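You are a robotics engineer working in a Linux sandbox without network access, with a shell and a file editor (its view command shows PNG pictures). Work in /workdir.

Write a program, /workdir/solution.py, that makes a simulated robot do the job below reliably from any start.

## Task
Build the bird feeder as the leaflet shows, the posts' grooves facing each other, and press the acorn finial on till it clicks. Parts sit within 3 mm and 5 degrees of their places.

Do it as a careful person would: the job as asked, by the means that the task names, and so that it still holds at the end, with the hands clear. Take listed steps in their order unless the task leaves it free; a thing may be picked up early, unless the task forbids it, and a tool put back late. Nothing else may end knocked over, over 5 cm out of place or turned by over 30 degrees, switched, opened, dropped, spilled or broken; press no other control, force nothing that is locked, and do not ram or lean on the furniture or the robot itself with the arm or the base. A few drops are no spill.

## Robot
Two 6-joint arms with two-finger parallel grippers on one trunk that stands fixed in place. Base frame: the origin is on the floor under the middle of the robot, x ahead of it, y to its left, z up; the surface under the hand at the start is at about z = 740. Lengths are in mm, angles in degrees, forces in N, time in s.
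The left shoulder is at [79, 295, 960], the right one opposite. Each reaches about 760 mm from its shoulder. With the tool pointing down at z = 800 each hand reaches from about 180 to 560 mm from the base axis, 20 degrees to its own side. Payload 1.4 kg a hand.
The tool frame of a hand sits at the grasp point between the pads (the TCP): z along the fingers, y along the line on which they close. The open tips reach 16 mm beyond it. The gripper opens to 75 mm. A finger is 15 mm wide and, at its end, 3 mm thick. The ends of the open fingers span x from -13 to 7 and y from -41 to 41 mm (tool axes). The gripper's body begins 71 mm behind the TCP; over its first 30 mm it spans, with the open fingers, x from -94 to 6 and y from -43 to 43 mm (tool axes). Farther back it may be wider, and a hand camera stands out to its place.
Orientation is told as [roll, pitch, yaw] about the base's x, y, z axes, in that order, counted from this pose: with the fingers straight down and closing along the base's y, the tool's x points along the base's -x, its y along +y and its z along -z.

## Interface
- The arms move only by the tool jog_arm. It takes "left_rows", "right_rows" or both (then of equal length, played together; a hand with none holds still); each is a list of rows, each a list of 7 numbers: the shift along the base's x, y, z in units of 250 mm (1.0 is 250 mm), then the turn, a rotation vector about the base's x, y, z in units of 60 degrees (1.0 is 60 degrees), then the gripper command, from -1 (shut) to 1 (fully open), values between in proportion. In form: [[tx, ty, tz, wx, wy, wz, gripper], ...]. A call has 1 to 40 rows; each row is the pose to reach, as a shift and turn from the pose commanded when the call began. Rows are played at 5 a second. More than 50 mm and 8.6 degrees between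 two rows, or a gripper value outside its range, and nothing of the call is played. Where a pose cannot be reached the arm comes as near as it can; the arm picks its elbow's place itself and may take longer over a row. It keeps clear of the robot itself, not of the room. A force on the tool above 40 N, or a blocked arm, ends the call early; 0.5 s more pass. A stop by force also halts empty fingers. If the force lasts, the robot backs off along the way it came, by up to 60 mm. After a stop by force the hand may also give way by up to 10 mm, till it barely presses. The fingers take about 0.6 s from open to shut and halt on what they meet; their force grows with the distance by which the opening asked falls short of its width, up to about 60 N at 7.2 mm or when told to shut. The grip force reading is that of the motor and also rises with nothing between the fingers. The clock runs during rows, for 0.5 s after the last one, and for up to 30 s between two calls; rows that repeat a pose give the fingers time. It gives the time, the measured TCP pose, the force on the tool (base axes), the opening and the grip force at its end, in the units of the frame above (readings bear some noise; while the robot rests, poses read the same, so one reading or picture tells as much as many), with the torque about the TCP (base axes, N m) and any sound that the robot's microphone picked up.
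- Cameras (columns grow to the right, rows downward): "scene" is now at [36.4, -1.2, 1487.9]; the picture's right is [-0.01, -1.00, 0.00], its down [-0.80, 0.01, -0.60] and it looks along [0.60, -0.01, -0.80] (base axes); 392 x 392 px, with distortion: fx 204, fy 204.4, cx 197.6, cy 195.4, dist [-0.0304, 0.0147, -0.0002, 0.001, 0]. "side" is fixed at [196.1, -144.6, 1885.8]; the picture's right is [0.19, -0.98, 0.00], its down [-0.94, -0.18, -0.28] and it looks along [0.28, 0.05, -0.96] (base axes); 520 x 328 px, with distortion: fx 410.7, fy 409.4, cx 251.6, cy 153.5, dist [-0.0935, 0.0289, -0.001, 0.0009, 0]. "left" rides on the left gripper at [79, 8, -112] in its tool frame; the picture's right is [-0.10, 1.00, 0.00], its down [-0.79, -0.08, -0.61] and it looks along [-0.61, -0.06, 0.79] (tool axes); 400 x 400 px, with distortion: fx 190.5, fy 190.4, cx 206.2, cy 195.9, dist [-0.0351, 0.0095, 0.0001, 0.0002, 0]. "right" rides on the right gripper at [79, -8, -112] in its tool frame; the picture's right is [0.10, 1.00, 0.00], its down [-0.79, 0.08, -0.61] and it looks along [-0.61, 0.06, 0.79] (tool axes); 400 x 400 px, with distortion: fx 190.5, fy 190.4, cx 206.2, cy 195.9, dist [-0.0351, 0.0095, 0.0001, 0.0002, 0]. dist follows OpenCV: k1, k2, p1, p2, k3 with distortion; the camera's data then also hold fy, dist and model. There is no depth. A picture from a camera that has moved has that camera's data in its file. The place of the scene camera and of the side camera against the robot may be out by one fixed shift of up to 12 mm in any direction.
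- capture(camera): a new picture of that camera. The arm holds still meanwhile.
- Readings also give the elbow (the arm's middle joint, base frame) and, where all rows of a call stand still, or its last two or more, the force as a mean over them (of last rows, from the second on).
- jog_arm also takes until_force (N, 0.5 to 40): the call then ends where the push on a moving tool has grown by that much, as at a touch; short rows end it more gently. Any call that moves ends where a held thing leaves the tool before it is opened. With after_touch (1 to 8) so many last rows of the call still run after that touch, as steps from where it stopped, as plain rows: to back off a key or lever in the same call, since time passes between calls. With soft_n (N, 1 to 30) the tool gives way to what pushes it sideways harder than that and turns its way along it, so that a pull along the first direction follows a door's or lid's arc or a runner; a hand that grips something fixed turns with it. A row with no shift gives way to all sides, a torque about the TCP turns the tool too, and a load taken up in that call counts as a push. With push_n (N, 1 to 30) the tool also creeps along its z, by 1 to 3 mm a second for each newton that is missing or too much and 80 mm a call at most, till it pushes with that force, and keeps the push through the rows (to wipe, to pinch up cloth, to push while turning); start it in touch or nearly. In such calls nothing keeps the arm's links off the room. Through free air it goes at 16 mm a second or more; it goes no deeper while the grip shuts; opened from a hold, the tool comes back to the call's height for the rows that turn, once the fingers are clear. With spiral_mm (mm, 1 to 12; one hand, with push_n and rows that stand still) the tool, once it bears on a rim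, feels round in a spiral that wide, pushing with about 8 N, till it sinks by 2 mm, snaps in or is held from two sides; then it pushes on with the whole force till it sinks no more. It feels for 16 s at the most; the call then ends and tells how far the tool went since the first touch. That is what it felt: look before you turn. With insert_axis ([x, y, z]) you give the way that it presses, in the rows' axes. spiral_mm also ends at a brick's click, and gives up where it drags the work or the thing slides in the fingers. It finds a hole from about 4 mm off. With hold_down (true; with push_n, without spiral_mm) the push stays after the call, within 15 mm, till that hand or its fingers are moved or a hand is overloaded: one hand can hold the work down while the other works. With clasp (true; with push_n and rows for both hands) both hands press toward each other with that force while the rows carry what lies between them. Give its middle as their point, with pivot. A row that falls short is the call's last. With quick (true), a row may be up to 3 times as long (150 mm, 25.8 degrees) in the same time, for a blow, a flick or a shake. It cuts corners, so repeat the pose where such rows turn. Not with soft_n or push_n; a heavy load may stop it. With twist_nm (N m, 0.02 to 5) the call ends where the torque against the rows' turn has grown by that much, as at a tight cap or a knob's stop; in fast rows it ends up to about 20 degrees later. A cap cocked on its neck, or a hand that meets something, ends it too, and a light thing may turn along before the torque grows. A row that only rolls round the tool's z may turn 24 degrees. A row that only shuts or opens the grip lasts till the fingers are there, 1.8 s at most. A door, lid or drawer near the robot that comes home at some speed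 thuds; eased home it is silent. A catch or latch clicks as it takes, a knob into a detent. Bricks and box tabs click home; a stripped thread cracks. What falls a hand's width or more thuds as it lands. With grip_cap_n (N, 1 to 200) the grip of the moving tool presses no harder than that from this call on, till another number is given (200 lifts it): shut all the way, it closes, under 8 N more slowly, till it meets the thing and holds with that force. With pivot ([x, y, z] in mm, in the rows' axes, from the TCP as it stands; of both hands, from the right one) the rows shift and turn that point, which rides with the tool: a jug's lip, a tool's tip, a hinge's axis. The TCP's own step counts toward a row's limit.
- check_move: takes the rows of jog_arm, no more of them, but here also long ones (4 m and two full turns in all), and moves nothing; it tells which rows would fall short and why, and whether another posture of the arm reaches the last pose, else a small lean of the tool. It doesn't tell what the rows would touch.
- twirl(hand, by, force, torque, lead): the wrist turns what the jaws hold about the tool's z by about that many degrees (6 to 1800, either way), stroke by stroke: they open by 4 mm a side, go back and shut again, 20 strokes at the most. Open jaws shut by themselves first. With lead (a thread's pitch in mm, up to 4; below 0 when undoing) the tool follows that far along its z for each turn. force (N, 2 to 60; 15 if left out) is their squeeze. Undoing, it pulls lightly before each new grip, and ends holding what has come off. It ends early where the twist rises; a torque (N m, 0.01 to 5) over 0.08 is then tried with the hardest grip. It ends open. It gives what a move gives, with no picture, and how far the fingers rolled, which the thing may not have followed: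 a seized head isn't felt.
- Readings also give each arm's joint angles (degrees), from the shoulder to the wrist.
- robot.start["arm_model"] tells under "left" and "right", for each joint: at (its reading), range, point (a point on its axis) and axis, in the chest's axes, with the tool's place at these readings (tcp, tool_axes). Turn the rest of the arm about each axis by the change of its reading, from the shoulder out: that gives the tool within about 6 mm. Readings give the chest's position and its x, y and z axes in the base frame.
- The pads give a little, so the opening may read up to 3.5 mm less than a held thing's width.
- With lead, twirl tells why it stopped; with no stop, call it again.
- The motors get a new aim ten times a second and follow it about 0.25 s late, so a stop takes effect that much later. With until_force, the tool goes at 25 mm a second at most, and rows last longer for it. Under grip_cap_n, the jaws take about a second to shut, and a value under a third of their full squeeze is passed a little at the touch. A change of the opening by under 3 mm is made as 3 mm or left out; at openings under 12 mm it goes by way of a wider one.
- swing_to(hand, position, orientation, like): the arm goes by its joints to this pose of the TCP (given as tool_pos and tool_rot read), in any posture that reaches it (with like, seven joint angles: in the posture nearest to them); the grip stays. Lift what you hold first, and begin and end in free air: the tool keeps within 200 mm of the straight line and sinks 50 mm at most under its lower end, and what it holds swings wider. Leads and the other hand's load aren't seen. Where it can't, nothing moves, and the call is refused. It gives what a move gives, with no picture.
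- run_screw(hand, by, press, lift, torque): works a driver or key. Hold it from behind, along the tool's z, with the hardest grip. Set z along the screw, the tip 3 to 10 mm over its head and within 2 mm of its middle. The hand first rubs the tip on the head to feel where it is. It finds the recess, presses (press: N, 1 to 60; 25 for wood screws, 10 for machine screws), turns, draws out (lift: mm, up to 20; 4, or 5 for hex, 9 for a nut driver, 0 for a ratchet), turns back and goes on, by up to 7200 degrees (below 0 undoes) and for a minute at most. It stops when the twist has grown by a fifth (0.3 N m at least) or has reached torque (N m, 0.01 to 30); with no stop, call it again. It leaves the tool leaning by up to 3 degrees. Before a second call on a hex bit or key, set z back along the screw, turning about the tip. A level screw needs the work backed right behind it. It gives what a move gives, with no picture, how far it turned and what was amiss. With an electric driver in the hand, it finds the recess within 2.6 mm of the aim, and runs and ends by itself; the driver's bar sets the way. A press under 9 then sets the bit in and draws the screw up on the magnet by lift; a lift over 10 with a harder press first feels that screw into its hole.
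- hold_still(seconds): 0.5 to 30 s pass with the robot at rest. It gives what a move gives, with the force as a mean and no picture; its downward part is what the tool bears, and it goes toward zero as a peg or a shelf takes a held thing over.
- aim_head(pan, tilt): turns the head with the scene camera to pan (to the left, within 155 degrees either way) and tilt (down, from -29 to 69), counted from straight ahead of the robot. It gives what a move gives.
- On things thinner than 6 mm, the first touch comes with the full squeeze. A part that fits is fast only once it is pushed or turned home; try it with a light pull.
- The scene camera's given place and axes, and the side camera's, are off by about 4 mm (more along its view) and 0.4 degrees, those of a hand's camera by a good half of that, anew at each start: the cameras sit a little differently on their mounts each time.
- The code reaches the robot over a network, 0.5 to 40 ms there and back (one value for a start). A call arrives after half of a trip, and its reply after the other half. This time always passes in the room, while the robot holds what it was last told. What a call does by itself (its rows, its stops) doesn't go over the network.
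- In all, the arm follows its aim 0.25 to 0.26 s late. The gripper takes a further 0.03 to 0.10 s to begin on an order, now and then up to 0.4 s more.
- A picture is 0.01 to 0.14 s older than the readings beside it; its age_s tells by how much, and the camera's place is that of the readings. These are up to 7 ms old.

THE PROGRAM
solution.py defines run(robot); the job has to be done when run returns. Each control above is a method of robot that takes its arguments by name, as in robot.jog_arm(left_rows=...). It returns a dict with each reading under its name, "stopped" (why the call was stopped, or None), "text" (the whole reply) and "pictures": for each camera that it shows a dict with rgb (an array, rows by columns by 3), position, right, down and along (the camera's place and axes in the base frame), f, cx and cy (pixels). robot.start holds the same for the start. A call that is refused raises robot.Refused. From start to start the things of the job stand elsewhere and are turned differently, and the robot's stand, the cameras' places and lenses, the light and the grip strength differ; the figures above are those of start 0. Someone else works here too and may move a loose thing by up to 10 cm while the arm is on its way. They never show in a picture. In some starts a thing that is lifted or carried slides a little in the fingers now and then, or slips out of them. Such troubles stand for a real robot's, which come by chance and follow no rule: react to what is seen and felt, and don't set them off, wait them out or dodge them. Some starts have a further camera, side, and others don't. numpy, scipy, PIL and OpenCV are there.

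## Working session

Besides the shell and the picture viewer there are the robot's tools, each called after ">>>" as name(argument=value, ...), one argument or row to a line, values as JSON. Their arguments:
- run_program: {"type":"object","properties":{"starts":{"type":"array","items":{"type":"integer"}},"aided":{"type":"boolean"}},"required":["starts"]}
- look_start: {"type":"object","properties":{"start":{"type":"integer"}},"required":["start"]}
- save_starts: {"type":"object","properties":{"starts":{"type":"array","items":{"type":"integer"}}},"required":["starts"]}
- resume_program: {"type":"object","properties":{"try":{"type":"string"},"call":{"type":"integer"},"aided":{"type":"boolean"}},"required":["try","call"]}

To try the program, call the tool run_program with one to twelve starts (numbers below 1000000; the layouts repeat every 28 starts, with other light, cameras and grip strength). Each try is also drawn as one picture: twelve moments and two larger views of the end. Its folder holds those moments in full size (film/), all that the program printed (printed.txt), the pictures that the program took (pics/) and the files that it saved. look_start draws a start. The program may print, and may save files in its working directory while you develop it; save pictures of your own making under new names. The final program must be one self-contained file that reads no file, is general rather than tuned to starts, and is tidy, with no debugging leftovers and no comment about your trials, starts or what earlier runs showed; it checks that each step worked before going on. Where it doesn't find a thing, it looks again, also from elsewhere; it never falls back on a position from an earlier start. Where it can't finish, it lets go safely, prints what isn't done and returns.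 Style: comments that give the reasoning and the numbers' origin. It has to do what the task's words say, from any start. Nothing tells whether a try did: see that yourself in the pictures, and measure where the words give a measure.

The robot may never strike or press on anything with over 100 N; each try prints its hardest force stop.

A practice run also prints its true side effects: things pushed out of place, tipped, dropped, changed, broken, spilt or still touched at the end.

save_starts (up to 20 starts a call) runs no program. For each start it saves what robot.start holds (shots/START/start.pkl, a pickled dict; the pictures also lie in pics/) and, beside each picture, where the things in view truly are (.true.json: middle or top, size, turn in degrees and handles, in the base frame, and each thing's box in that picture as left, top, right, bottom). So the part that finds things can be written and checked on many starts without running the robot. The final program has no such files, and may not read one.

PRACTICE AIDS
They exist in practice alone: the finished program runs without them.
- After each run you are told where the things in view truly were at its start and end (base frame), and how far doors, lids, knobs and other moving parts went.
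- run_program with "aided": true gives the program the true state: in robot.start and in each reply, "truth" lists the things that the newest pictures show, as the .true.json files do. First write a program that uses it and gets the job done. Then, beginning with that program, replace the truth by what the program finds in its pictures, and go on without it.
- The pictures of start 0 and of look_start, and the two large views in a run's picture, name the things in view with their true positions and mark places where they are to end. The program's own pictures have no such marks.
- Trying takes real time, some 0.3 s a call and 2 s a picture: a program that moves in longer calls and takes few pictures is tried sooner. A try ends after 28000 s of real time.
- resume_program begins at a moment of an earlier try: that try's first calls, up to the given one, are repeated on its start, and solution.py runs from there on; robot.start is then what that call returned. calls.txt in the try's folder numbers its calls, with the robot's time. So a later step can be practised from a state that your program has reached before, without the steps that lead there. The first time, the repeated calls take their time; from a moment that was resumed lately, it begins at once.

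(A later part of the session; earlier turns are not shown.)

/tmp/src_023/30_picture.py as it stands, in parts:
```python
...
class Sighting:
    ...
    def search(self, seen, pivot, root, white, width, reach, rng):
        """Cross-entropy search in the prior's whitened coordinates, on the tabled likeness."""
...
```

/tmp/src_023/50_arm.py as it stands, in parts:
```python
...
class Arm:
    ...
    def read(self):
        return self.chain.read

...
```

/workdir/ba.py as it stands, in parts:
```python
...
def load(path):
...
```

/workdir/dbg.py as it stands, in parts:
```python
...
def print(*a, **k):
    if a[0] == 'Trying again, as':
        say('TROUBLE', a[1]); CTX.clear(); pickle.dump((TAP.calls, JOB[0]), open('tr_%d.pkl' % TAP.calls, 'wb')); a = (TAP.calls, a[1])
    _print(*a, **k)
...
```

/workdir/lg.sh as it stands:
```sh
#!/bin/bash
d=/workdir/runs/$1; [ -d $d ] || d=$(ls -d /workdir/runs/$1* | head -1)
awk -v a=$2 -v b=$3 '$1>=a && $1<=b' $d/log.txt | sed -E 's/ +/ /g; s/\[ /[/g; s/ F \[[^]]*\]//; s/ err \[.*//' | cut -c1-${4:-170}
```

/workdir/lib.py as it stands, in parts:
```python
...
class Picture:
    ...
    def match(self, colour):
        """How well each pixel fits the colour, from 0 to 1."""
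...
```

```bash
cd /workdir; for r in 023_start27 023_start18; do n=$(grep -n "SEAT acorn" runs/$r/log.txt | tail -n +1 | head -3); echo "$n"; done; grep -h "confirm acorn" runs/02[13]*/log.txt | awk '{print $5, $6}' | awk -F'[ /]' '{c[int($4*10)]++} END{for(k in c) print k, c[k]}' | sort -n
cat > /tmp/col.py <<'E'
import pickle,sys,numpy as np
sys.path.insert(0,'/workdir')
from lib import *
S=pickle.load(open('/workdir/runs/023_start13/shots.pkl','rb'))
g=None
for n in range(70,84):
    call,(cam,p),pts=S[n]
    if cam!='left': continue
    P=Picture(p,g); g=P.grey
    if n in (79,80,83):
        print(n,g); 
        for r in range(140,200,5): print(r,[ (tuple(P.chroma[r,c].round(2).tolist()),int(P.bright[r,c]),round(float(P.match('red')[r,c]),1)) for c in (198,206,214)])
E
python /tmp/col.py
```

```text
98:  59  109.7 SEAT acorn [371.   64.4 750.9]
982: 575 1049.5 SEAT acorn [485.3 -82.6 952.4]
1071: 621 1134.8 SEAT acorn [486.6 -82.9 952.4]
628: 331  682.0 SEAT acorn [453.3 -13.4 952.3]
699: 365  747.7 SEAT acorn [453.4 -13.4 952.2]
765: 398  810.6 SEAT acorn [453.4 -13.4 952.2]
0 7
1 17
2 27
3 36
4 51
5 81
6 42
7 12
8 28
9 93
10 27
79 [0.00658483 0.02171896]
140 [((0.6600000262260437, -0.10999999940395355), 53, 1.0), ((0.5600000023841858, -0.07000000029802322), 66, 1.0), ((0.800000011920929, -0.2199999988079071), 61, 1.0)]
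145 [((0.9399999976158142, -0.3199999928474426), 57, 1.0), ((0.5799999833106995, -0.10999999940395355), 77, 1.0), ((0.8700000047683716, -0.30000001192092896), 62, 1.0)]
150 [((0.9300000071525574, -0.36000001430511475), 56, 1.0), ((0.6299999952316284, -0.11999999731779099), 73, 1.0), ((0.8799999952316284, -0.27000001072883606), 61, 1.0)]
155 [((0.9900000095367432, -0.4300000071525574), 36, 0.8), ((0.9900000095367432, -0.30000001192092896), 43, 1.0), ((0.6600000262260437, -0.03999999910593033), 48, 1.0)]
160 [((0.9599999785423279, -0.44999998807907104), 37, 0.7), ((0.8600000143051147, -0.27000001072883606), 47, 1.0), ((0.9900000095367432, -0.28999999165534973), 45, 1.0)]
165 [((0.9599999785423279, -0.4000000059604645), 46, 0.9), ((0.6899999976158142, -0.17000000178813934), 69, 1.0), ((0.9300000071525574, -0.30000001192092896), 55, 1.0)]
170 [((0.9800000190734863, -0.41999998688697815), 45, 0.9), ((0.6800000071525574, -0.15000000596046448), 71, 1.0), ((0.9599999785423279, -0.3199999928474426), 49, 1.0)]
175 [((0.8100000023841858, -0.15000000596046448), 42, 1.0), ((0.8399999737739563, -0.23000000417232513), 56, 1.0), ((0.6600000262260437, -0.07000000029802322), 47, 1.0)]
180 [((-0.10000000149011612, 0.14000000059604645), 65, 0.0), ((0.8100000023841858, -0.20000000298023224), 47, 1.0), ((-0.09000000357627869, 0.15000000596046448), 65, 0.0)]
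185 [((-0.10999999940395355, 0.1599999964237213), 67, 0.0), ((-0.10000000149011612, 0.12999999523162842), 70, 0.0), ((-0.1599999964237213, 0.17000000178813934), 70, 0.0)]
190 [((-0.10999999940395355, 0.11999999731779099), 70, 0.0), ((-0.12999999523162842, 0.17000000178813934), 74, 0.0), ((-0.14000000059604645, 0.1599999964237213), 72, 0.0)]
195 [((-0.14000000059604645, 0.11999999731779099), 68, 0.0), ((-0.14000000059604645, 0.1599999964237213), 71, 0.0), ((-0.12999999523162842, 0.15000000596046448), 71, 0.0)]
80 [0.00658483 0.02171896]
140 [((0.11999999731779099, -0.47999998927116394), 130, 0.0), ((0.11999999731779099, -0.49000000953674316), 129, 0.0), ((0.10999999940395355, -0.46000000834465027), 133, 0.0)]
145 [((0.11999999731779099, -0.4399999976158142), 131, 0.0), ((0.12999999523162842, -0.4099999964237213), 119, 0.0), ((0.1599999964237213, -0.4300000071525574), 113, 0.0)]
150 [((0.5699999928474426, -0.23999999463558197), 55, 0.9), ((0.5699999928474426, -0.23999999463558197), 58, 0.9), ((0.7900000214576721, -0.3700000047683716), 66, 0.7)]
155 [((0.7599999904632568, -0.23999999463558197), 62, 1.0), ((0.6700000166893005, -0.23000000417232513), 58, 1.0), ((0.8100000023841858, -0.3100000023841858), 66, 1.0)]
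160 [((0.8100000023841858, -0.25999999046325684), 67, 1.0), ((0.7300000190734863, -0.23000000417232513), 57, 1.0), ((0.7799999713897705, -0.30000001192092896), 63, 1.0)]
165 [((0.7200000286102295, -0.2199999988079071), 53, 1.0), ((0.8199999928474426, -0.27000001072883606), 46, 1.0), ((0.75, -0.3799999952316284), 45, 0.5)]
170 [((0.8100000023841858, -0.33000001311302185), 27, 0.9), ((0.8500000238418579, -0.2800000011920929), 32, 1.0), ((0.8100000023841858, -0.3199999928474426), 41, 1.0)]
175 [((0.8199999928474426, -0.4099999964237213), 29, 0.5), ((0.7900000214576721, -0.3100000023841858), 45, 1.0), ((0.7900000214576721, -0.36000001430511475), 39, 0.7)]
180 [((0.75, -0.3199999928474426), 25, 0.9), ((0.7400000095367432, -0.27000001072883606), 49, 1.0), ((0.8700000047683716, -0.46000000834465027), 28, 0.4)]
185 [((0.7300000190734863, -0.4000000059604645), 20, 0.4), ((0.7200000286102295, -0.3199999928474426), 37, 0.8), ((0.8199999928474426, -0.3100000023841858), 23, 1.0)]
190 [((0.10000000149011612, -0.4300000071525574), 121, 0.0), ((0.6000000238418579, -0.30000001192092896), 35, 0.6), ((0.3100000023841858, -0.6100000143051147), 56, 0.0)]
195 [((0.10000000149011612, -0.4699999988079071), 142, 0.0), ((0.12999999523162842, -0.4699999988079071), 129, 0.0), ((0.11999999731779099, -0.49000000953674316), 146, 0.0)]
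83 [0.00658483 0.02171896]
140 [((0.10999999940395355, -0.49000000953674316), 120, 0.0), ((0.10999999940395355, -0.4699999988079071), 125, 0.0), ((0.10999999940395355, -0.47999998927116394), 126, 0.0)]
145 [((0.12999999523162842, -0.44999998807907104), 121, 0.0), ((0.12999999523162842, -0.4099999964237213), 117, 0.0), ((0.1599999964237213, -0.4300000071525574), 107, 0.0)]
150 [((0.5699999928474426, -0.25999999046325684), 49, 0.7), ((0.550000011920929, -0.23000000417232513), 52, 0.9), ((0.7799999713897705, -0.3400000035762787), 63, 0.8)]
155 [((0.7599999904632568, -0.23999999463558197), 58, 1.0), ((0.699999988079071, -0.23000000417232513), 52, 1.0), ((0.800000011920929, -0.3700000047683716), 61, 0.7)]
160 [((0.7699999809265137, -0.2800000011920929), 65, 1.0), ((0.7599999904632568, -0.23000000417232513), 56, 1.0), ((0.7699999809265137, -0.3100000023841858), 59, 1.0)]
165 [((0.7200000286102295, -0.1899999976158142), 54, 1.0), ((0.8299999833106995, -0.2199999988079071), 47, 1.0), ((0.7900000214576721, -0.38999998569488525), 39, 0.6)]
170 [((0.7200000286102295, -0.3499999940395355), 23, 0.6), ((0.8500000238418579, -0.2800000011920929), 32, 1.0), ((0.800000011920929, -0.28999999165534973), 40, 1.0)]
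175 [((0.7300000190734863, -0.3799999952316284), 30, 0.5), ((0.800000011920929, -0.2800000011920929), 42, 1.0), ((0.8299999833106995, -0.2800000011920929), 39, 1.0)]
180 [((0.75, -0.30000001192092896), 26, 1.0), ((0.8100000023841858, -0.33000001311302185), 41, 0.9), ((0.8399999737739563, -0.30000001192092896), 34, 1.0)]
185 [((0.8700000047683716, -0.4099999964237213), 17, 0.7), ((0.8299999833106995, -0.38999998569488525), 33, 0.7), ((0.75, -0.28999999165534973), 25, 1.0)]
190 [((0.10999999940395355, -0.4300000071525574), 115, 0.0), ((0.6100000143051147, -0.33000001311302185), 32, 0.4), ((0.3100000023841858, -0.6100000143051147), 53, 0.0)]
195 [((0.10999999940395355, -0.4699999988079071), 129, 0.0), ((0.14000000059604645, -0.47999998927116394), 117, 0.0), ((0.12999999523162842, -0.5), 136, 0.0)]
```

```bash
cd /workdir; ./lg.sh 023_start18 324 350 200 | grep -v "confirm base"; echo; ./lg.sh 023_start27 566 600 200 | grep -v "confirm base"
```

```text
 324 669.3 pic 92 panel:346/1.00/0 post :198/0.99/0 roof:1218/0.95/1 rel [0. 0. 0.] [0. 0. 0.] gap 73.8
 324 669.3 confirm cupola True 241/0.90/0.72/3 rel [-0.2 0.2 -0.4] [0.2 0.1 0. ] gap 73.8 doubt [0.2, 0.2, 0.2, 0.3, 0.2, 0.0]
 324 669.3 misfit 0.16 
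 324 669.3 SEATED rel [-0.2 0.2 -0.4] [0.2 0.1 0. ] gap 73.8
 324 669.3 CHECKPOINT 12
 324 669.3 PICK acorn right tilt 63 [339.7 -231.9 751.6]
 325 675.6 travel r [361.2 -249.7 800.5] q [-4.9 46.5 91.4 64.3 15.4 -32.5]
 326 675.6 pic 93 base:535/0.95/1 
 326 675.6 confirm acorn True 118/1.00/1.00/2 
 327 677.3 line r miss [1.1 -0.4 0.9] 
 328 677.3 pic 94 base:347/0.95/1 
 328 677.3 confirm acorn True 134/1.00/1.00/1 
 329 678.7 line r miss [0.5 -1.2 0.1] 
 330 680.2 grip 0 gap 21.6 
 331 682.0 line r miss [-1.1 0.1 1. ] 
 331 682.0 SEAT acorn [453.3 -13.4 952.3]
 332 689.9 travel r [448. -17.8 1011.2] q [32.9 4.9 113.3 -0.5 5.6 3. ]
 333 689.9 pic 95 roof:632/0.89/2 cupol:304/0.84/1 rel [0.1 -0.3 33.4] [0.4 -0.2 -0.1] gap 21.6
 333 689.9 confirm acorn True 105/0.86/0.59/3 rel [-5.1 -0.7 32.8] [0.1 -1. -0.2] gap 21.6 doubt [1.0, 0.9, 0.2, 0.9, 0.9, 0.7]
 333 689.9 SECOND LOOK
 334 696.3 travel l [433.7 83.3 1059.7] q [-16.2 12.2 86.9 42.8 -52.6 -47.9]
 335 696.3 pic 96 roof:571/0.95/2 cupol:185/0.95/1 rel [-4.5 -0.7 31.7] [0.1 -1.2 -0.1] gap 21.6
 335 696.3 confirm acorn True 61/0.92/0.46/2 rel [1.3 -0.7 32.2] [0.1 -0.4 -0.1] gap 21.6 doubt [0.2, 0.4, 0.2, 0.9, 0.8, 0.8]
 336 697.7 line r miss [-0. -0.9 0.4] rel [-0.6 -0.7 23.6] [-0. -0. 0.1] gap 21.6 
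 337 697.7 pic 97 roof:715/0.86/1 cupol:306/0.85/2 rel [-0.6 -1.1 23.7] [-0. -0. 0.1] gap 21.6
 337 697.7 confirm acorn True 99/0.76/0.59/3 rel [-6.3 -1.4 23.1] [-0.1 -1.1 0.1] gap 21.6 doubt [0.9, 0.9, 0.1, 0.9, 0.9, 0.9]
 338 700.7 stroke False corner [-2.7 -0.4 -1.1] rel [-2.7 -0.4 8.9] [0.1 1. 0.1] gap 21.6
 338 700.7 ENTER acorn False [0. 0.]
 339 703.4 stroke False corner [-3.2 0.6 -1.2] rel [-3.2 0.6 8.8] [0.2 1. -0.2] gap 21.6
 339 703.4 ENTER acorn False [0. 0.]
 340 706.1 stroke False corner [-2.8 -0.3 -1.2] rel [-2.8 -0.3 8.8] [-0.1 1.2 -0.1] gap 21.6
 340 706.1 ENTER acorn False [-0.1 -0.4]
 341 707.7 line r miss [-0.8 -0.3 1.3] rel [-0.9 0.3 32.7] [0. 0.1 0.1] gap 21.6 
 341 707.7 SECOND LOOK
 342 708.9 travel l [431.4 80.4 1056.5] q [-16.6 12. 88.1 41.7 -52.7 -47.6]
 343 708.9 pic 98 roof:557/0.98/4 cupol:185/0.92/0 rel [-0.9 0.3 32.7] [0. 0.1 0.1] gap 21.6
 343 708.9 confirm acorn True 61/0.92/0.50/2 rel [5.2 0.2 33.3] [0.1 0.1 0.1] gap 21.6 doubt [0.3, 0.8, 0.2, 0.9, 0.7, 1.0]
 344 710.3 line r miss [-1.5 -0.5 -0.8] rel [-1.6 0.6 24.8] [0. 0.2 0. ] gap 21.6 
 345 710.3 pic 99 roof:693/0.88/1 cupol:304/0.81/2 rel [-1.6 0.4 24.9] [0.1 0.2 0.1] gap 21.6
 345 710.3 confirm acorn True 132/0.84/0.53/2 rel [-6. 0.5 24.5] [0.3 -1.6 0.1] gap 21.6 doubt [0.5, 0.4, 0.1, 0.3, 0.3, 1.1]
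 346 713.3 stroke False corner [-2. 0. -1.1] rel [-2. 0. 8.9] [0.2 1.2 -0. ] gap 21.6
 346 713.3 ENTER acorn False [0.5 -1. ]
 347 716.0 stroke False corner [-1.6 -0.4 -1.3] rel [-1.6 -0.4 8.7] [0. 1.1 -0. ] gap 21.6
 347 716.0 ENTER acorn False [0.4 -0.7]
 348 718.8 stroke False corner [-2.5 -0.4 -1.4] rel [-2.5 -0.4 8.6] [0.2 0.9 0.2] gap 21.6
 348 718.8 ENTER acorn False [0.6 -0.4]
 349 720.3 line r miss [-0.9 0.3 0.9] rel [-0.5 0.8 33.1] [-0.1 -0.1 -0.1] gap 21.6 
 349 720.3 SECOND LOOK
 350 723.4 travel l [392.6 79.2 1031.9] q [-20.7 -10.3 132.3 -13. -39.3 -15. ]

 566 1039.2 line l miss [-0.8 -2.1 3.4] 
 567 1040.3 line l miss [-1.2 -1.9 3.2] 
 568 1041.4 line l miss [-1.3 -2.1 3.3] 
 569 1041.4 pic 126 base:795/0.84/1 post :288/0.99/0 
 569 1041.4 confirm acorn True 170/0.87/0.98/0 
 570 1042.9 line l miss [-2.1 -2. 1.7] 
 571 1044.0 line l miss [-3.5 -1.4 0.7] 
 572 1045.1 line l miss [-3.5 -1.4 0.5] 
 573 1046.2 line l miss [-3.5 -1.3 0.6] 
 574 1047.8 grip 0 gap 21.5 
 575 1049.5 line l miss [-2.8 -1.4 4.8] 
 575 1049.5 SEAT acorn [485.3 -82.6 952.4]
 576 1058.2 travel l [483.7 -76.3 1011.4] q [-41.1 21.2 105.6 -27.1 -6.9 -7.6]
 577 1058.2 pic 127 base:813/0.74/9 roof:461/0.85/1 cupol:333/0.70/0 rel [0.2 -1. 27.5] [-0.8 -0.9 -0.4] gap 21.0
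 577 1058.2 confirm acorn True 138/0.94/0.61/7 rel [-9.5 -0.5 29.8] [-0.7 8.9 -0.4] gap 21.0 doubt [0.4, 0.5, 0.2, 0.4, 0.4, 0.7]
 578 1060.3 line l miss [-2.1 -0.1 4. ] rel [-1.2 -1.7 20. ] [-0.4 -0.2 -0.4] gap 21.0 
 579 1061.5 line l miss [-2.1 -0.2 3.4] rel [-1.1 -1.8 20.5] [-0.4 -0.3 -0.4] gap 21.0 
 580 1062.6 line l miss [-1.5 -0.8 5.4] rel [-0.1 -1.8 18.5] [-0.4 -0.5 -0.3] gap 21.0 
 581 1063.7 line l miss [-1.5 -0.8 5.2] rel [-0.2 -1.8 18.7] [-0.4 -0.5 -0.4] gap 21.0 
 582 1063.7 pic 128 roof:717/0.82/7 cupol:287/0.74/1 rel [0. -2.6 17.6] [-0.7 -0.6 -0.3] gap 21.0
 582 1063.7 confirm acorn True 103/0.94/0.55/2 rel [5.1 -2.8 17.2] [-1. -7.2 -0.3] gap 21.0 doubt [0.8, 1.0, 0.1, 1.0, 0.8, 0.8]
 583 1067.0 stroke False corner [-4.2 -1.2 0.1] rel [-4.2 -1.2 10.1] [-0.2 1.5 -0.5] gap 21.0
 583 1067.0 ENTER acorn False [0. 0.]
 584 1069.7 stroke False corner [-3.4 -1.9 0.3] rel [-3.4 -1.9 10.3] [-0.3 1.6 -0.3] gap 21.0
 584 1069.7 ENTER acorn False [0. 0.]
 585 1072.4 stroke False corner [-4.4 -2.2 0.2] rel [-4.4 -2.2 10.2] [-0.3 1.7 -0.3] gap 21.0
 585 1072.4 ENTER acorn False [-0.1 0.1]
 586 1073.9 line l miss [-1.4 -0.9 4. ] rel [-0.3 -1.7 30. ] [-0.1 0.1 -0.3] gap 21.0 
 586 1073.9 SECOND LOOK
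 587 1080.4 travel r [427.4 -170.4 1027.8] q [-0.9 -9.7 129.3 -4.6 56. 22.8]
 588 1080.4 pic 129 roof:477/0.77/2 cupol:182/0.80/1 rel [-0.6 -2. 30.9] [-0.1 0.2 -0.3] gap 21.0
 588 1080.4 confirm acorn None 69/1.00/0.33/1 rel [-0.6 -2. 30.9] [-0.1 0.2 -0.3] gap 21.0 doubt [1.1, 1.3, 0.7, 1.0, 0.8, 0.8]
 588 1080.4 confirm acorn None 69/1.00/0.33/0 rel [-0.6 -2. 30.9] [-0.1 0.2 -0.3] gap 21.0 doubt [1.1, 1.3, 0.7, 1.0, 0.8, 0.8]
 589 1084.3 travel r [342.5 -126.4 1072.4] q [38.8 -29. 123. 23.4 -17.7 -11.5]
 590 1084.3 pic 130 roof:505/0.96/4 cupol:151/0.92/2 rel [-0.6 -2.4 31.4] [-0.1 0.3 -0.2] gap 21.0
 590 1084.3 confirm acorn True 46/0.84/0.92/14 rel [3.5 -2.4 29.3] [-0.3 -2.1 -0.2] gap 21.0 doubt [0.7, 0.3, 0.3, 0.6, 0.5, 0.8]
 591 1085.7 line l miss [-2.6 -1.2 0.9] rel [-0.8 -2.9 23.1] [-0.4 -0. -0.1] gap 21.0 
 592 1085.7 pic 131 base:769/0.60/5 cupol:324/0.68/0 rel [-1.9 -2.6 24.1] [-0.6 -0.2 0. ] gap 21.0
 592 1085.7 confirm acorn True 156/0.92/0.42/3 rel [-1.9 -2.7 24. ] [-0.7 -0.5 -0. ] gap 21.0 doubt [0.3, 0.3, 0.1, 0.3, 0.3, 0.8]
 593 1088.7 stroke False corner [-4.4 -0.8 0.1] rel [-4.4 -0.8 10.1] [-0.5 1.6 -0.5] gap 21.0
 593 1088.7 ENTER acorn False [-0.6 0.2]
 594 1091.4 stroke False corner [-3.8 -0.8 -0.4] rel [-3.8 -0.8 9.6] [-0.2 1.6 -0.3] gap 21.0
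 594 1091.4 ENTER acorn False [0.1 0.1]
 595 1094.1 stroke False corner [-4.6 -0.1 -0.5] rel [-4.6 -0.1 9.5] [-0.3 1.6 -0.4] gap 21.0
 595 1094.1 ENTER acorn False [-0.7 1. ]
 596 1095.7 line l miss [-0.6 0.5 3.8] rel [-0.9 -0.1 30.3] [-0.1 0.1 -0.5] gap 21.0 
 596 1095.7 SECOND LOOK
 597 1098.5 travel r [350.5 -186.7 1028.5] q [4.4 -41.2 149.2 -3.4 32.8 8.3]
 598 1098.5 pic 132 roof:581/0.90/9 rel [-0.2 -0.4 30.7] [-0.2 0.1 -0.5] gap 21.0
 598 1098.5 confirm acorn None 46/1.00/0.30/0 rel [-0.2 -0.4 30.7] [-0.2 0.1 -0.5] gap 21.0 doubt [0.7, 0.8, 0.6, 0.4, 0.3, 0.8]
 598 1098.5 confirm acorn None 46/1.00/0.30/0 rel [-0.2 -0.4 30.7] [-0.2 0.1 -0.5] gap 21.0 doubt [0.7, 0.8, 0.6, 0.4, 0.3, 0.8]
 599 1101.0 travel r [425.1 -175.7 1028.8] q [-2.1 -10.1 129.2 -3.2 57.4 24.2]
 600 1101.0 pic 133 roof:477/0.80/4 cupol:181/0.83/1 rel [0. -0.5 31.1] [-0.2 0.1 -0.6] gap 21.0
 600 1101.0 confirm acorn None 68/1.00/0.27/0 rel [0. -0.5 31.1] [-0.2 0.1 -0.6] gap 21.0 doubt [0.7, 0.7, 0.6, 0.4, 0.3, 0.8]
 600 1101.0 confirm acorn True 63/0.77/0.41/0 rel [5. -0.4 29.4] [0.1 -0.7 -0.6] gap 21.0 doubt [0.5, 0.9, 0.2, 1.2, 0.7, 1.3]
```

```bash
cd /workdir; grep -n '!!' runs/023_start27/log.txt | cut -c1-330 | head -20; grep -c '!!' runs/02[13]*/log.txt; grep -h "line l miss" runs/023_start27/log.txt | awk '{print $1, $6,$7,$8,$9}' | tr -s ' ' | awk 'NR%4==0' | head -60 | cut -c1-30 | column -c 200
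```

```text
849: 500  909.8    !! stopped in row 6 (right hand): the held thing left the tool; the commanded pose is now the measured one ['stopped in row 6 (right hand): the held thing left the tool; the commanded pose is now the measured one']
1743: 972 1754.3    !! None ['heard: thud, thud']
runs/021_start1/log.txt:0
runs/021_start14/log.txt:1
runs/021_start15/log.txt:1
runs/021_start6/log.txt:1
runs/021_start8/log.txt:1
runs/021_start9/log.txt:1
runs/023_start10/log.txt:1
runs/023_start11/log.txt:1
runs/023_start12/log.txt:1
runs/023_start13/log.txt:1
runs/023_start16/log.txt:1
runs/023_start17/log.txt:3
runs/023_start18/log.txt:1
runs/023_start19/log.txt:1
runs/023_start20/log.txt:1
runs/023_start22/log.txt:1
runs/023_start27/log.txt:2
runs/023_start5/log.txt:1bash: column: command not found
```

```bash
cd /workdir; grep -h "line l miss" runs/023_start27/log.txt | sed -E 's/ +/ /g; s/rel.*//; s/line l miss//' | awk 'NR%3==0{printf "%s | ", $0}' | cut -c1-2500; echo; ./lg.sh 023_start27 492 512 150 | grep -v "confirm base"; cat > /tmp/c.py <<'E'
import pickle
C=pickle.load(open('/workdir/runs/023_start27/calls.pkl','rb'))
for i in (498,499,500): 
    n,k,r=C[i]; print(i+1,n,{a:len(b) for a,b in k.items()}); print(r['text'][:900])
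E
python /tmp/c.py
```

```text
 74 143.9  [ 2.2 -0. 3.2]  |  80 154.2  [ 1.4 -1.5 -0.1]  |  89 168.1  [-1.1 -0.8 0.6]  |  124 235.9  [-0.4 0.3 2.5]  |  135 256.1  [-0.5 -0.8 1.4]  |  168 326.7  [-1.9 0.7 -2.2]  |  178 343.7  [0.6 0.2 1.3]  |  186 354.0  [-1.7 0.5 -1.7]  |  192 363.6  [-0.1 -2.1 1.7]  |  202 387.0  [2.8 0.1 0.8]  |  211 405.2  [ 0.2 0.8 -1.4]  |  224 440.1  [1.7 0.4 1.5]  |  228 443.8  [ 0.4 -0.3 0.5]  |  237 464.2  [-0.4 -1.6 1.1]  |  249 483.2  [-0.7 0.4 -0.3]  |  255 491.9  [ 0.4 -0.9 0.3]  |  267 510.7  [0.2 0.2 0.2]  |  276 522.1  [-0.9 1. -0.8]  |  287 538.0  [-0.1 0.2 0.6]  |  297 552.4  [-0.4 0.3 0.4]  |  309 574.8  [-1. -0.2 0.7]  |  318 587.3  [-1. 0.2 -0.9]  |  326 598.6  [ 0.4 -0.5 3.4]  |  333 608.2  [ 1.5 -1.3 2.1]  |  336 611.6  [-0.3 0.5 -0.6]  |  342 619.5  [ 1.4 -0.2 -0.8]  |  351 632.9  [-0.1 -0.9 1.1]  |  360 645.4  [-0.7 0.9 -1.1]  |  369 658.8  [ 0.2 -1.2 0. ]  |  381 677.7  [-0.7 0.5 -1.3]  |  393 698.4  [-0.2 0.5 -1.4]  |  404 714.3  [ 0.8 -0.8 2.2]  |  414 728.7  [0.8 0.7 0.6]  |  423 742.2  [0.2 0.7 1.3]  |  566 1039.2  [-0.8 -2.1 3.4]  |  570 1042.9  [-2.1 -2. 1.7]  |  573 1046.2  [-3.5 -1.3 0.6]  |  579 1061.5  [-2.1 -0.2 3.4]  |  586 1073.9  [-1.4 -0.9 4. ]  |  601 1102.4  [-1.8 -1.1 3.1]  |  608 1115.0  [-1.8 -1.2 6.5]  |  615 1123.3  [-1.5 -0.1 4.1]  |  625 1143.0  [-1.6 0.6 0.9]  |  634 1161.3  [-3. -1.9 2.2]  |  641 1173.5  [-2.3 -0.4 5. ]  |  646 1179.2  [-1.2 -0.2 4.8]  |  655 1194.0  [-2.7 -1.3 1.5]  |  665 1213.6  [-3.6 0.8 0.1]  |  674 1233.0  [-2.1 -0.1 4.9]  |  677 1236.4  [-1.3 -0.9 4.5]  |  686 1250.9  [-3.1 -0.8 1.2]  |  699 1273.4  [-2.3 -0.4 4.7]  |  715 1306.3  [-3.1 -0.9 0.7]  |  730 1335.1  [-2.3 0.4 4.3]  |  744 1360.7  [-2.3 -0.2 4.2]  |  747 1364.1  [-2.1 -0.4 3.9]  |  758 1386.9  [-1.9 -0.6 4.9]  |  765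 1399.1  [-3.6 1.1 3.9]  |  770 1406.4  [-3.3 -0. 3.6]  |  781 1423.9  [-3.8 -0.6 2.7]  |  784 1427.3  [-3. -0.8 3.3]  |  794 1445.2  [-2.2 1.2 0.5]  |  803 1464.0  [-0.1 0.6 5.3]  |  810 1476.2  [-2.2 1.2 4.6]  |  815 1480.9  [-2.4 1.3 3.4]  |  826 1498.4  [-4. 0.3 -0. ]  |  829 1501.8  [-2.8 -0.5 2.8]  |  839 1519.5  [-4.6 -0.8 2.1]  |  846 1531.7  [-3. -0.5 3.2]  |  857 1554.4  [-2.5 0.5 4. ]  |  872 1577.3  [-2.1 0.3 0.2]  |  882 1595.0  [-3. -1.3 4.8]  |  889 1607.1  [-2.3 -0.8 3.9]  |  900 1629.8  [-3.4 0.4 3.2]  |  911 1647.0  [-3.6 1.2 4.6]  |  914 1650.3  [-2.5 0.2 5.5]  |  924 1670.4  [-4.1 -1.6 3.5]  |  931 1682.6  [-2.6 -0. 4.9]  |  938 1692.3  [-2.8 -0.3 2.8]  |  949 1707.5  [-1.7 0.7 1.1]  |  960 1725.2  [-3

 492 898.9 line r miss [-0.1 0.8 3.7] rel [-0.1 0. -0. ] [0. 0. -0.1] gap 43.0 
 493 898.9 pic 105 base:1059/0.73/4 roof:798/0.93/1 panel:152/1.00/1 post:160/0.97/1 rel [-0.1 0. -0. ] [0. 0. -0.1] gap 43.0
 493 898.9 confirm frame True 1294/0.90/0.99/4 rel [-0. 0.4 0.3] [-0. -0. -0.1] gap 43.0 doubt [0.1, 0.1, 0.1, 0.1, 0.1, 0.1]
 493 898.9 misfit 0.15 
 493 898.9 SEATED rel [-0. 0.4 0.3] [-0. -0. -0.1] gap 43.0
 493 898.9 CHECKPOINT 10
 493 898.9 PICK roof right tilt 30 [626.8 -369.5 787. ]
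 494 903.4 travel r [603.2 -381.4 846.2] q [-12.3 51. 62.5 38.3 17.2 33.4]
 495 903.4 pic 106 post :210/1.00/2 base:305/0.96/1 
 495 903.4 confirm roof True 1494/0.94/0.94/5 
 496 905.0 line r miss [-0.1 -0.4 -0.5] 
 497 905.0 pic 107 post :178/0.98/1 base:205/0.87/1 
 497 905.0 confirm roof True 1518/0.94/0.95/4 
 498 906.3 line r miss [0.5 -1.3 0.2] 
 499 907.9 grip 0 gap 37.5 
 500 909.8 !! stopped in row 6 (right hand): the held thing left the tool; the commanded pose is now the measured one ['stopped in row 6 (right hand):
 500 909.8 TROUBLE the roof is not where it was
 500 909.8 RECOVER roof 0
 501 911.3 grip 56.0 gap 55.8 
 502 913.2 line r miss [0. 0. -1.4] 
 502 913.2 RELOCATE roof
 503 917.2 travel r [214.1 -492.2 1010.6] q [-54.3 7.1 90.3 82.6 -0.1 -0.7]
 504 917.2 pic 108 panel:215/0.99/0 base:271/0.92/0 post :173/0.89/0 frame:290/0.86/1 
 504 917.2 find roof True 1.00 [629.2 -372.5 787. ] -64
 505 922.1 travel r [570.3 -384.4 913.1] q [-13. 38.9 68.5 42.8 14.8 27.3]
 506 922.1 pic 109 post :238/0.92/1 base:419/0.96/1 
 506 922.1 find roof True 1.24 [628.5 -372.3 787. ] -65
 506 922.1 PICK roof right tilt 30 [628.5 -372.3 787. ]
 507 923.8 travel r [603. -384.9 843.7] q [-12.5 50.8 63.7 36.6 16.4 31.4]
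 508 923.8 pic 110 post :219/1.00/1 base:245/0.96/0 
 508 923.8 confirm roof True 1500/0.94/0.96/1 
 509 925.4 line r miss [1.4 0.6 1. ] 
 510 925.4 pic 111 post :175/1.00/0 
 510 925.4 confirm roof True 1563/0.96/0.95/2 
 511 926.8 line r miss [0.2 0.7 -0.9] 
 512 928.3 grip 0 gap 37.5 
499 jog_arm {'right_rows': 5}
t: 907.9
left_tool_pos: [211.9, 513.0, 1010.2]
left_tool_rot: [0.2, -0.5, 55.2]
left_ft_force: [0.3, 0.0, -0.1]
left_mean force: [0.26, 0.43, -0.06]
left_torque: [-0.01, 0.01, 0.02]
left_finger_gap: 22.0
left_grip_force: 0.0
left_joint angles: [-54.5, 7.1, 0.0, 90.0, 82.4, 90.2, 0.6]
left_elbow: [90.9, 343.0, 1222.1]
right_tool_pos: [628.7, -380.8, 814.5]
right_tool_rot: [-2.7, -32.8, 26.1]
right_ft_force: [2.3, -1.6, 2.2]
right_mean force: [2.23, -0.6, 1.43]
right_torque: [0.02, 0.16, 0.0]
right_finger_gap: 37.5
right_grip_force: 59.8
right_joint angles: [-10.6, 58.4, 0.0, 58.0, 34.8, 73.3, -31.7]
right_elbow: [301.0, -345.0, 1098.0]
right joints allow a turn about the tool's z of: [150.0, -80.0]
chest position: [0.3, -0.1, 960.2]
chest axes: [[1.0, 0.0, 0.0], [0.0, 1.0, 0.0], [0.0, 0.0, 1.0]]
head pan, tilt: [-13.5, 55.7]
500 jog_arm {'right_rows': 6}
t: 909.8
left_tool_pos: [211.9, 513.0, 1010.2]
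left_tool_rot: [0.2, -0.5, 55.2]
left_ft_force: [0.7, 0.7, -0.1]
left_torque: [0.04, -0.01, -0.02]
left_finger_gap: 22.0
left_grip_force: 0.1
left_joint angles: [-54.5, 7.1, 0.0, 90.0, 82.4, 90.2, 0.6]
left_elbow: [90.9, 343.0, 1222.1]
right_tool_pos: [634.3, -382.0, 846.3]
right_tool_rot: [-3.6, -34.1, 26.6]
right_ft_force: [-0.3, 0.1, 0.2]
right_torque: [0.02, -0.02, 0.0]
right_finger_gap: 7.0
right_grip_force: 59.9
right_joint angles: [-10.7, 56.7, 0.0, 54.5, 38.4, 73.2, -31.5]
right_elbow: [295.9, -345.1, 1105.0]
right joints allow a turn about the tool's z of: [150.0, -80.0]
chest position: [0.4, -0.2, 960.2]
chest axes: [[1.0, 0.0, -0.0001], [0.0, 1.0, 0.0001], [0.0001, -0.0001, 1.0]]
head pan, tilt: [-13.5, 55.7]
stopped in row 6 (right hand): the held thing left the tool; the commanded pose is now the measured one
501 jog_arm {'right_rows': 5}
t: 911.3
left_tool_pos: [212.1, 513.1, 1010.0]
left_tool_rot: [0.2, -0.6, 55.1]
left_ft_force: [-1.0, 0.0, -0.1]
left_mean force: [-0.18, 0.14, 0.03]
left_torque: [0.01, -0.01, 0.0]
left_finger_gap: 22.0
left_grip_force: 0.0
left_joint angles: [-54.5, 7.1, 0.0, 90.0, 82.3, 90.2, 0.6]
left_elbow: [90.9, 343.0, 1222.1]
right_tool_pos: [634.0, -382.1, 844.3]
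right_tool_rot: [-3.6, -34.0, 26.5]
right_ft_force: [1.8, -1.5, 0.5]
right_mean force: [1.92, -0.48, 0.03]
right_torque: [0.0, -0.01, -0.01]
right_finger_gap: 55.8
right_grip_force: 0.0
right_joint angles: [-10.7, 56.8, 0.0, 54.7, 38.3, 73.3, -31.6]
right_elbow: [297.0, -344.9, 1105.1]
right joints allow a turn about the tool's z of: [150.0, -80.0]
chest position: [0.3, -0.1, 960.2]
chest axes: [[1.0, 0.0, 0.0], [0.0, 1.0, 0.0], [0.0, 0.0, 1.0]]
head pan, tilt: [-13.5, 55.7]
```

```bash
cd /workdir; cat > /tmp/c.py <<'E'
import glob,re,numpy as np
np.set_printoptions(precision=1,suppress=True)
for f in sorted(glob.glob('/workdir/runs/*/log.txt')):
    L=open(f).read().split('\n')
    ev=[i for i,l in enumerate(L) if '!!' in l and ('stopped' in l or 'reach' in l)]
    for e in ev[:2]:
        out=[]
        for s in 'lr':
            for part in (L[:e],L[e:]):
                M=[np.array(m.group(1).split(),float) for l in part for m in [re.search(r'line %s miss \[([^\]]*)\]'%s,l)] if m]
                out.append('%s n%d %s'%(s,len(M),np.median(M,0) if M else ''))
        print(f.split('/')[3],L[e][:120]); print('     ',' | '.join(out))
E
python /tmp/c.py | tail -40
```

```text
012_start2    9   29.0    !! None ["left hand out of reach, approached as far as the arm can: row 10 (row 10: the arm would meet th
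      l n0  | l n0  | r n0  | r n0 
012_start2   10   29.7    !! None ["left hand out of reach, approached as far as the arm can: row 1 (row 1: the arm would meet the 
      l n0  | l n0  | r n0  | r n0 
013_start12  300  598.5    !! stopped in row 4 (right hand): the held thing left the tool; the commanded pose is now the measured on
      l n58 [-0.2  0.   0.5] | l n0  | r n25 [0.2 0.2 0.4] | r n0 
013_start7  234  476.3    !! None ["right hand out of reach, approached as far as the arm can: row 2 (row 2: the arm would meet the
      l n56 [ 0.2 -0.1  0.3] | l n6 [-4.5 -0.6 -3.6] | r n12 [ 0.1 -0.2  0.5] | r n21 [-0.3 -0.1 -0.6]
013_start7  302  607.6    !! None ["left hand out of reach, approached as far as the arm can: row 5 (row 5: the arm would meet the 
      l n62 [-0.1 -0.2  0.2] | l n0  | r n33 [-0.2 -0.2 -0.2] | r n0 
014_start0    1    0.0    !! None ["left hand would fall short: row 1, 2, 3, 4, 5, 6, 7, 8, 10, 14, 16, 17, 18, 19, 22, 35, 36, 37,
      l n0  | l n0  | r n0  | r n0 
014_start0    2    0.0    !! None ['left hand would fall short: row 2, 11, 12, 13, 14, 15, 22, 39, 40 (row 2: joint 5 at its end (1
      l n0  | l n0  | r n0  | r n0 
019_start4  128  262.2    !! None ["left hand out of reach, approached as far as the arm can: row 20 (row 20: the arm would meet th
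      l n17 [0.3 0.2 0.2] | l n0  | r n16 [0.2 0.2 1.1] | r n0 
019_start4  129  265.0    !! None ['left hand out of reach, approached as far as the arm can: row 1 (row 1: joint 4 at its end (1 i
      l n17 [0.3 0.2 0.2] | l n0  | r n16 [0.2 0.2 1.1] | r n0 
022_start13   23   56.0    !! stopped in row 4 (right hand): the held thing left the tool; the commanded pose is now the measured on
      l n0  | l n0  | r n3 [1.6 0.3 0.7] | r n6 [ 0.4 -0.1  1.6]
023_start13  251  509.9    !! stopped in row 7 (left hand): the held thing left the tool; the commanded pose is now the measured one
      l n57 [ 0.9 -0.1  0.9] | l n89 [ 0.5 -0.5  0. ] | r n18 [1.1 0.1 1.1] | r n0 
023_start17   23   56.8    !! stopped in row 15 (right hand): the held thing left the tool; the commanded pose is now the measured o
      l n0  | l n69 [-1.  -0.5  2.2] | r n3 [0.6 0.1 0.8] | r n65 [0.7 0.2 1.1]
023_start17  327  691.3    !! stopped in row 5 (right hand): the held thing left the tool; the commanded pose is now the measured on
      l n69 [-1.  -0.5  2.2] | l n0  | r n34 [0.5 0.2 0.9] | r n34 [0.9 0.2 1.1]
023_start27  500  909.8    !! stopped in row 6 (right hand): the held thing left the tool; the commanded pose is now the measured on
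      l n103 [-0.1 -0.2  0.4] | l n144 [-2.5 -0.5  3.8] | r n55 [0.3 0.1 0.9] | r n18 [0.  0.1 0.1]
```

```bash
cd /workdir; ./lg.sh 023_start22 32 62 220 | grep -v "confirm base" | head -50; grep -h -A12 "SEAT acorn \[[-0-9. ]* 75[01]\.[0-9]\]" runs/02[13]*/log.txt | grep -E "stroke|LOWER|grip|confirm acorn|!!" | sed -E 's/ +/ /g' | cut -c1-170 | head -70
```

```text
 32 70.8 line r miss [-0.1 1.3 3.5] rel [0. 0. 0.] [0. 0. 0.] gap 65.9 
 33 70.8 pic 10 base:2043/0.85/1 post :226/0.98/0 post:641/0.93/1 post:416/0.82/1 rel [0. 0. 0.] [0. 0. 0.] gap 65.9
 33 70.8 confirm cone True 234/0.79/0.68/0 rel [-0.1 -0.5 0.7] [-0.5 0.3 1.2] gap 65.9 doubt [0.4, 0.2, 0.5, 0.6, 0.6, 1.7]
 33 70.8 misfit 0.26 
 33 70.8 SEATED rel [-0.1 -0.5 0.7] [-0.5 0.3 1.2] gap 65.9
 33 70.8 CHECKPOINT 01
 33 70.8 PICK acorn right tilt 88 [398.9 -116.2 751.6]
 34 89.0 travel r [392.4 -114.2 803.4] q [22.1 35. 100.7 44.5 2.4 -74.8]
 35 89.0 pic 11 base:705/0.95/1 cone:183/0.88/1 
 35 89.0 confirm acorn True 117/0.82/1.00/1 
 36 90.7 line r miss [1. -0.1 1.3] 
 37 90.7 pic 12 base:564/0.83/1 
 37 90.7 confirm acorn True 133/0.91/1.00/0 
 38 92.1 line r miss [-0.4 -0.4 1.2] 
 39 93.6 grip 0 gap 22.0 
 40 95.3 line r miss [1.7 0.6 1.8] 
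 40 95.3 SEAT acorn [315.6 -151. 750.9]
 41 99.5 travel r [272.6 -175.2 759.3] q [29.9 25.4 131.1 24.5 2. -3.3]
 42 99.5 pic 13 rel [-1.5 -0.5 27. ] [-0.2 0.7 0.6] gap 22.0
 42 99.5 confirm acorn True 72/0.81/0.60/1 rel [-1.4 -0.7 26.7] [-0.6 1. 0.6] gap 22.0 doubt [1.9, 1.7, 0.6, 0.6, 0.6, 0.6]
 43 101.8 stroke True corner [2.1 -0.4 -10.4] rel [2.1 -0.4 -10.4] [-0.1 -2. 0. ] gap 22.0
 43 101.8 LOWER acorn True
 44 103.4 !! None ['heard: thud']
 44 103.4 grip 42.0 gap 42.1 rel [0. 0. 0.] [0. 0. 0.] gap 42.1
 45 105.1 line r miss [-0.3 -0.2 0.2] rel [0. 0. 0.] [0. 0. 0.] gap 42.1 
 46 105.1 pic 14 cupol:187/0.96/2 pane:226/0.84/1 wall:217/0.58/2 wall:150/0.80/0 rel [0. 0. 0.] [0. 0. 0.] gap 42.1
 46 105.1 confirm acorn False 120/0.35/0.00/1 rel [0. 0. 0.] [0. 0. 0.] gap 42.1 doubt [1.5, 2.6, 3.0, 2.6, 1.5, 0.1]
 47 107.1 travel r [293. -154.6 854.4] q [31.5 2.5 131.1 32.3 -0.7 -14.2]
 48 107.1 pic 15 panel:223/0.96/0 frame:463/0.99/2 cupol:164/0.96/0 pane:170/0.76/0 rel [0. 0. 0.] [0. 0. 0.] gap 42.1
 48 107.1 confirm acorn False 106/0.30/0.00/2 rel [0. 0. 0.] [0. 0. 0.] gap 42.1 doubt [1.5, 2.6, 3.0, 2.6, 1.5, 0.1]
 49 112.3 travel r [300.6 -214.8 835.8] q [-1.6 11.6 132.3 47.8 46.2 101.9]
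 50 112.3 pic 16 base:632/0.81/5 post:327/0.95/1 post:225/0.89/1 rel [0. 0. 0.] [0. 0. 0.] gap 42.1
 50 112.3 confirm acorn False 112/0.36/0.00/2 rel [0. 0. 0.] [0. 0. 0.] gap 42.1 doubt [1.5, 2.6, 3.0, 2.6, 1.5, 0.1]
 50 112.3 TROUBLE the acorn is not where it was
 50 112.3 RECOVER acorn 0
 51 115.3 line r miss [1. -0.4 0.5] 
 51 115.3 RELOCATE acorn
 52 122.5 travel r [213.9 -509.2 1007.7] q [-54.5 7. 90.9 82.6 0.2 -0.6]
 53 122.5 pic 17 panel:195/0.87/1 base:409/0.85/1 post :153/0.98/0 roof:241/0.82/1 frame:261/0.89/0 
 53 122.5 find acorn False 0.30 [300. -160. 751.5] 30
 53 122.5 find acorn False 0.30 [300. -160. 751.5] 30
 54 128.4 travel r [281.9 -220.5 957.1] q [18.6 -11.3 118.7 65.8 15.4 57. ]
 55 128.4 pic 18 base:1056/0.92/2 cupol:221/0.89/1 
 55 128.4 find acorn False 0.30 [300. -160. 751.5] 30
 55 128.4 find acorn False 0.30 [300. -160. 751.5] 30
 56 134.3 travel r [214.4 -510.9 1008.6] q [-54.6 7.2 90.5 82.6 0.2 -0.4]
 58 142.1 travel l [351.3 -58. 934.5] q [-46.8 35.1 68.8 63.7 -29.5 -70.1]
 59 142.1 pic 19 frame:512/0.98/9 base:468/0.93/1 cupol:189/0.98/0 
 59 142.1 find acorn False 0.30 [300. -160. 751.5] 30
 59 142.1 find acorn False 0.30 [300. -160. 751.5] 30
 347 714.3 confirm acorn True 101/0.85/0.99/1 rel [ 0.4 0.7 25. ] [0.6 0.2 0.1] F [ 0.6 -0.6 0.5] gap 35.4 doubt [1.7, 1.9, 0.6, 1.0, 0.8, 1.3]
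 348 716.6 stroke False corner [ 0.5 0.2 -0.3] rel [ 0.5 0.2 -0.3] [-0. 0.1 -0.3] F [-1. 0.9 3.9] gap 35.4
 348 716.6 LOWER acorn True
 349 718.1 grip 54.431763229819964 gap 54.3 rel [0. 0. 0.] [0. 0. 0.] F [ 0. -0.5 -0.6] gap 54.3
 351 719.9 confirm acorn True 118/0.92/1.00/2 rel [ 0.9 -3.8 0. ] [-0. 0. -0.1] F [ 1.7 -0.1 -0.1] gap 54.3 doubt [1.3, 0.7, 0.6, 1.5, 2.6, 0.1]
 367 753.2 confirm acorn True 109/0.92/0.91/0 rel [-0.5 -0.1 22.1] [ 0.1 -0.4 -0. ] F [ 1.5 0.5 -1.2] gap 35.4 doubt [1.3, 1.1, 0.7, 1.0, 0.7, 1.2]
 368 755.4 stroke True corner [ 0. -0.4 -3.6] rel [ 0. -0.4 -3.6] [ 0.1 -0.6 0.1] F [-0.6 -0.4 1.6] gap 35.4
 368 755.4 LOWER acorn True
 369 756.9 grip 54.431763229819964 gap 54.2 rel [0. 0. 0.] [0. 0. 0.] F [ 0. -0.1 -0.2] gap 54.2
 371 758.6 confirm acorn True 120/0.90/0.98/16 rel [ 1.2 3.4 -0. ] [-0. 0. -0.2] F [ 0.5 0.5 -0.9] gap 54.2 doubt [1.2, 0.0, 0.6, 0.0, 3.0, 0.1]
 359 731.5 confirm acorn True 168/0.97/1.00/3 rel [-0.3 0.9 24.1] [-0.1 0.7 -0.2] F [1. 0.5 0.7] gap 21.7 doubt [1.1, 1.4, 0.8, 0.4, 0.6, 0.5]
 360 733.7 stroke True corner [ 1.5 -1.2 -5.4] rel [ 1.5 -1.2 -5.4] [ 0.3 -1. 0.5] F [ 0.5 -1.6 1.3] gap 21.7
 360 733.7 LOWER acorn True
 361 735.2 grip 42.0 gap 41.6 rel [0. 0. 0.] [0. 0. 0.] F [-0.3 0. 0.4] gap 41.6
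 363 737.0 confirm acorn True 158/0.94/1.00/7 rel [-1.2 2.7 -4.1] [-0.3 2.7 0. ] F [ 0. -0.4 -0.8] gap 41.6 doubt [0.9, 1.1, 0.8, 2.1, 3.7, 0.7]
 325 683.3 confirm acorn True 111/0.83/0.99/1 rel [-0.2 0.6 22.7] [ 0.2 -0.2 0.1] F [-0.7 -0.2 0.9] gap 35.6 doubt [2.2, 1.9, 0.9, 1.0, 0.9, 1.0]
 326 685.5 stroke False corner [ 0.7 -1.4 -2.8] rel [ 0.7 -1.4 -2.8] [ 0. -0.7 0. ] F [ 0.8 -0.4 -0.2] gap 35.6
 326 685.5 LOWER acorn True
 327 687.0 grip 54.431763229819964 gap 54.6 rel [0. 0. 0.] [0. 0. 0.] F [ 0.3 -0.3 -0.3] gap 54.6
 329 688.7 confirm acorn True 115/0.96/1.00/3 rel [ 0.4 0.9 -1.8] [-1.8 1.7 -0.1] F [-0.5 -0.3 -0.5] gap 54.6 doubt [1.9, 1.5, 1.3, 2.5, 3.6, 1.0]
 280 578.4 confirm acorn True 114/0.67/0.86/7 rel [-0.4 -1.4 24.1] [-4.3 1.7 -0.2] F [ 0.8 0.6 -0.3] gap 35.4 doubt [2.3, 1.9, 0.8, 1.2, 0.7, 0.7]
 281 580.7 stroke True corner [ 1.1 1.6 -3.9] rel [ 1.1 1.6 -3.9] [ 0.1 -0.9 -0.3] F [1.3 0.1 1. ] gap 35.2
 281 580.7 LOWER acorn True
 282 582.2 grip 54.431763229819964 gap 54.3 rel [0. 0. 0.] [0. 0. 0.] F [0.2 0.3 1. ] gap 54.3
 284 584.0 confirm acorn True 120/0.76/0.97/11 rel [ 3.1 -3.1 0. ] [ 0. -0. 0.] F [ 0.4 0. -1. ] gap 54.3 doubt [1.8, 0.0, 0.9, 0.0, 3.0, 0.1]
 394 818.5 confirm acorn True 73/0.88/0.99/1 rel [ 0.3 2.5 23.5] [ 0.1 -0.2 -0.3] F [ 1.8 -0.6 -0.6] gap 21.8 doubt [2.0, 1.8, 0.9, 0.7, 0.6, 0.6]
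 395 820.7 stroke False corner [ 0.8 -0.4 -0.2] rel [ 0.8 -0.4 -0.2] [-0. 0.2 0.2] F [-0.7 1.3 1.7] gap 21.8
 395 820.7 LOWER acorn True
 396 822.2 grip 42.0 gap 41.8 rel [0. 0. 0.] [0. 0. 0.] F [0.5 0. 0.9] gap 41.8
 398 823.9 confirm acorn True 119/0.96/1.00/2 rel [1.4 2.8 0. ] [-0. -0. -0.] F [ 0.8 0.1 -1.1] gap 41.8 doubt [1.6, 0.0, 1.0, 0.0, 3.0, 0.1]
 332 714.0 confirm acorn True 75/0.84/0.98/2 rel [-0.2 -0.4 25. ] [-0.3 0.1 0.3] F [ 0.4 0.1 -0.1] gap 22.0 doubt [1.4, 1.3, 0.9, 0.7, 0.6, 0.6]
 333 716.2 stroke False corner [-0.2 0.1 0. ] rel [-0.2 0.1 0. ] [ 0.1 -0.1 0.1] F [-0.9 1.7 1.6] gap 22.0
 333 716.2 LOWER acorn True
 334 717.7 grip 42.0 gap 42.0 rel [0. 0. 0.] [0. 0. 0.] F [ 0.3 0.7 -1. ] gap 42.0
 336 719.4 confirm acorn True 122/0.92/0.99/2 rel [ 0.1 -4.3 0. ] [ 0. -0. -0.] F [-0.4 -0.2 -0.6] gap 42.0 doubt [1.2, 0.0, 1.0, 0.0, 3.0, 0.1]
 42 99.5 confirm acorn True 72/0.81/0.60/1 rel [-1.4 -0.7 26.7] [-0.6 1. 0.6] F [ 0.6 0.7 -0.6] gap 22.0 doubt [1.9, 1.7, 0.6, 0.6, 0.6, 0.6]
 43 101.8 stroke True corner [ 2.1 -0.4 -10.4] rel [ 2.1 -0.4 -10.4] [-0.1 -2. 0. ] F [-0.8 0.1 0.3] gap 22.0
 43 101.8 LOWER acorn True
 44 103.4 !! None ['heard: thud']
 44 103.4 grip 42.0 gap 42.1 rel [0. 0. 0.] [0. 0. 0.] F [ 0.2 0. -0.5] gap 42.1
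 46 105.1 confirm acorn False 120/0.35/0.00/1 rel [0. 0. 0.] [0. 0. 0.] F [ 0.4 -0.3 0.4] gap 42.1 doubt [1.5, 2.6, 3.0, 2.6, 1.5, 0.1]
 61 116.6 confirm acorn True 126/0.85/1.00/5 rel [-0.5 1.4 31.9] [ 0.3 -5.8 0.1] F [-1.3 -0.3 0.6] gap 21.5 doubt [2.2, 2.0, 0.3, 0.5, 0.7, 0.6]
 62 119.2 stroke False corner [ 1.2 -1.4 0.9] rel [ 1.2 -1.4 0.9] [0.1 0.3 0.2] F [ 0.8 1.1 -0.2] gap 21.5
 62 119.2 LOWER acorn True
 63 120.7 grip 42.0 gap 42.5 rel [0. 0. 0.] [0. 0. 0.] F [ 1. 0.7 -1.1] gap 42.5
 65 122.5 confirm acorn True 156/0.89/0.93/0 rel [ 0.7 -0.5 -0. ] [-0. -0. -0.1] F [ 0.8 1.1 -0.7] gap 42.5 doubt [1.4, 0.8, 0.2, 1.5, 2.6, 0.1]
 970 1750.5 confirm acorn True 179/0.89/0.98/1 rel [-0.8 -3.7 24.6] [ 0.1 -0.2 -0.2] F [-0.3 -0.2 1.4] gap 19.0 doubt [1.0, 0.6, 0.5, 0.9, 1.5, 0.2]
 971 1752.8 stroke True corner [ 1.8 -2.3 -7.8] rel [ 1.8 -2.3 -7.8] [-0.3 -1.8 -0.2] F [-0.3 0.2 -0.2] gap 19.0
 971 1752.8 LOWER acorn True
 972 1754.3 !! None ['heard: thud, thud']
 972 1754.3 grip 42.0 gap 42.0 rel [0. 0. 0.] [0. 0. 0.] F [-0.8 0.7 0.1] gap 42.0
 974 1756.0 confirm acorn False 155/0.30/0.00/2 rel [0. 0. 0.] [0. 0. 0.] F [ 0. 1.1 -0.8] gap 42.0 doubt [2.6, 1.5, 3.0, 1.5, 2.6, 0.1]
```

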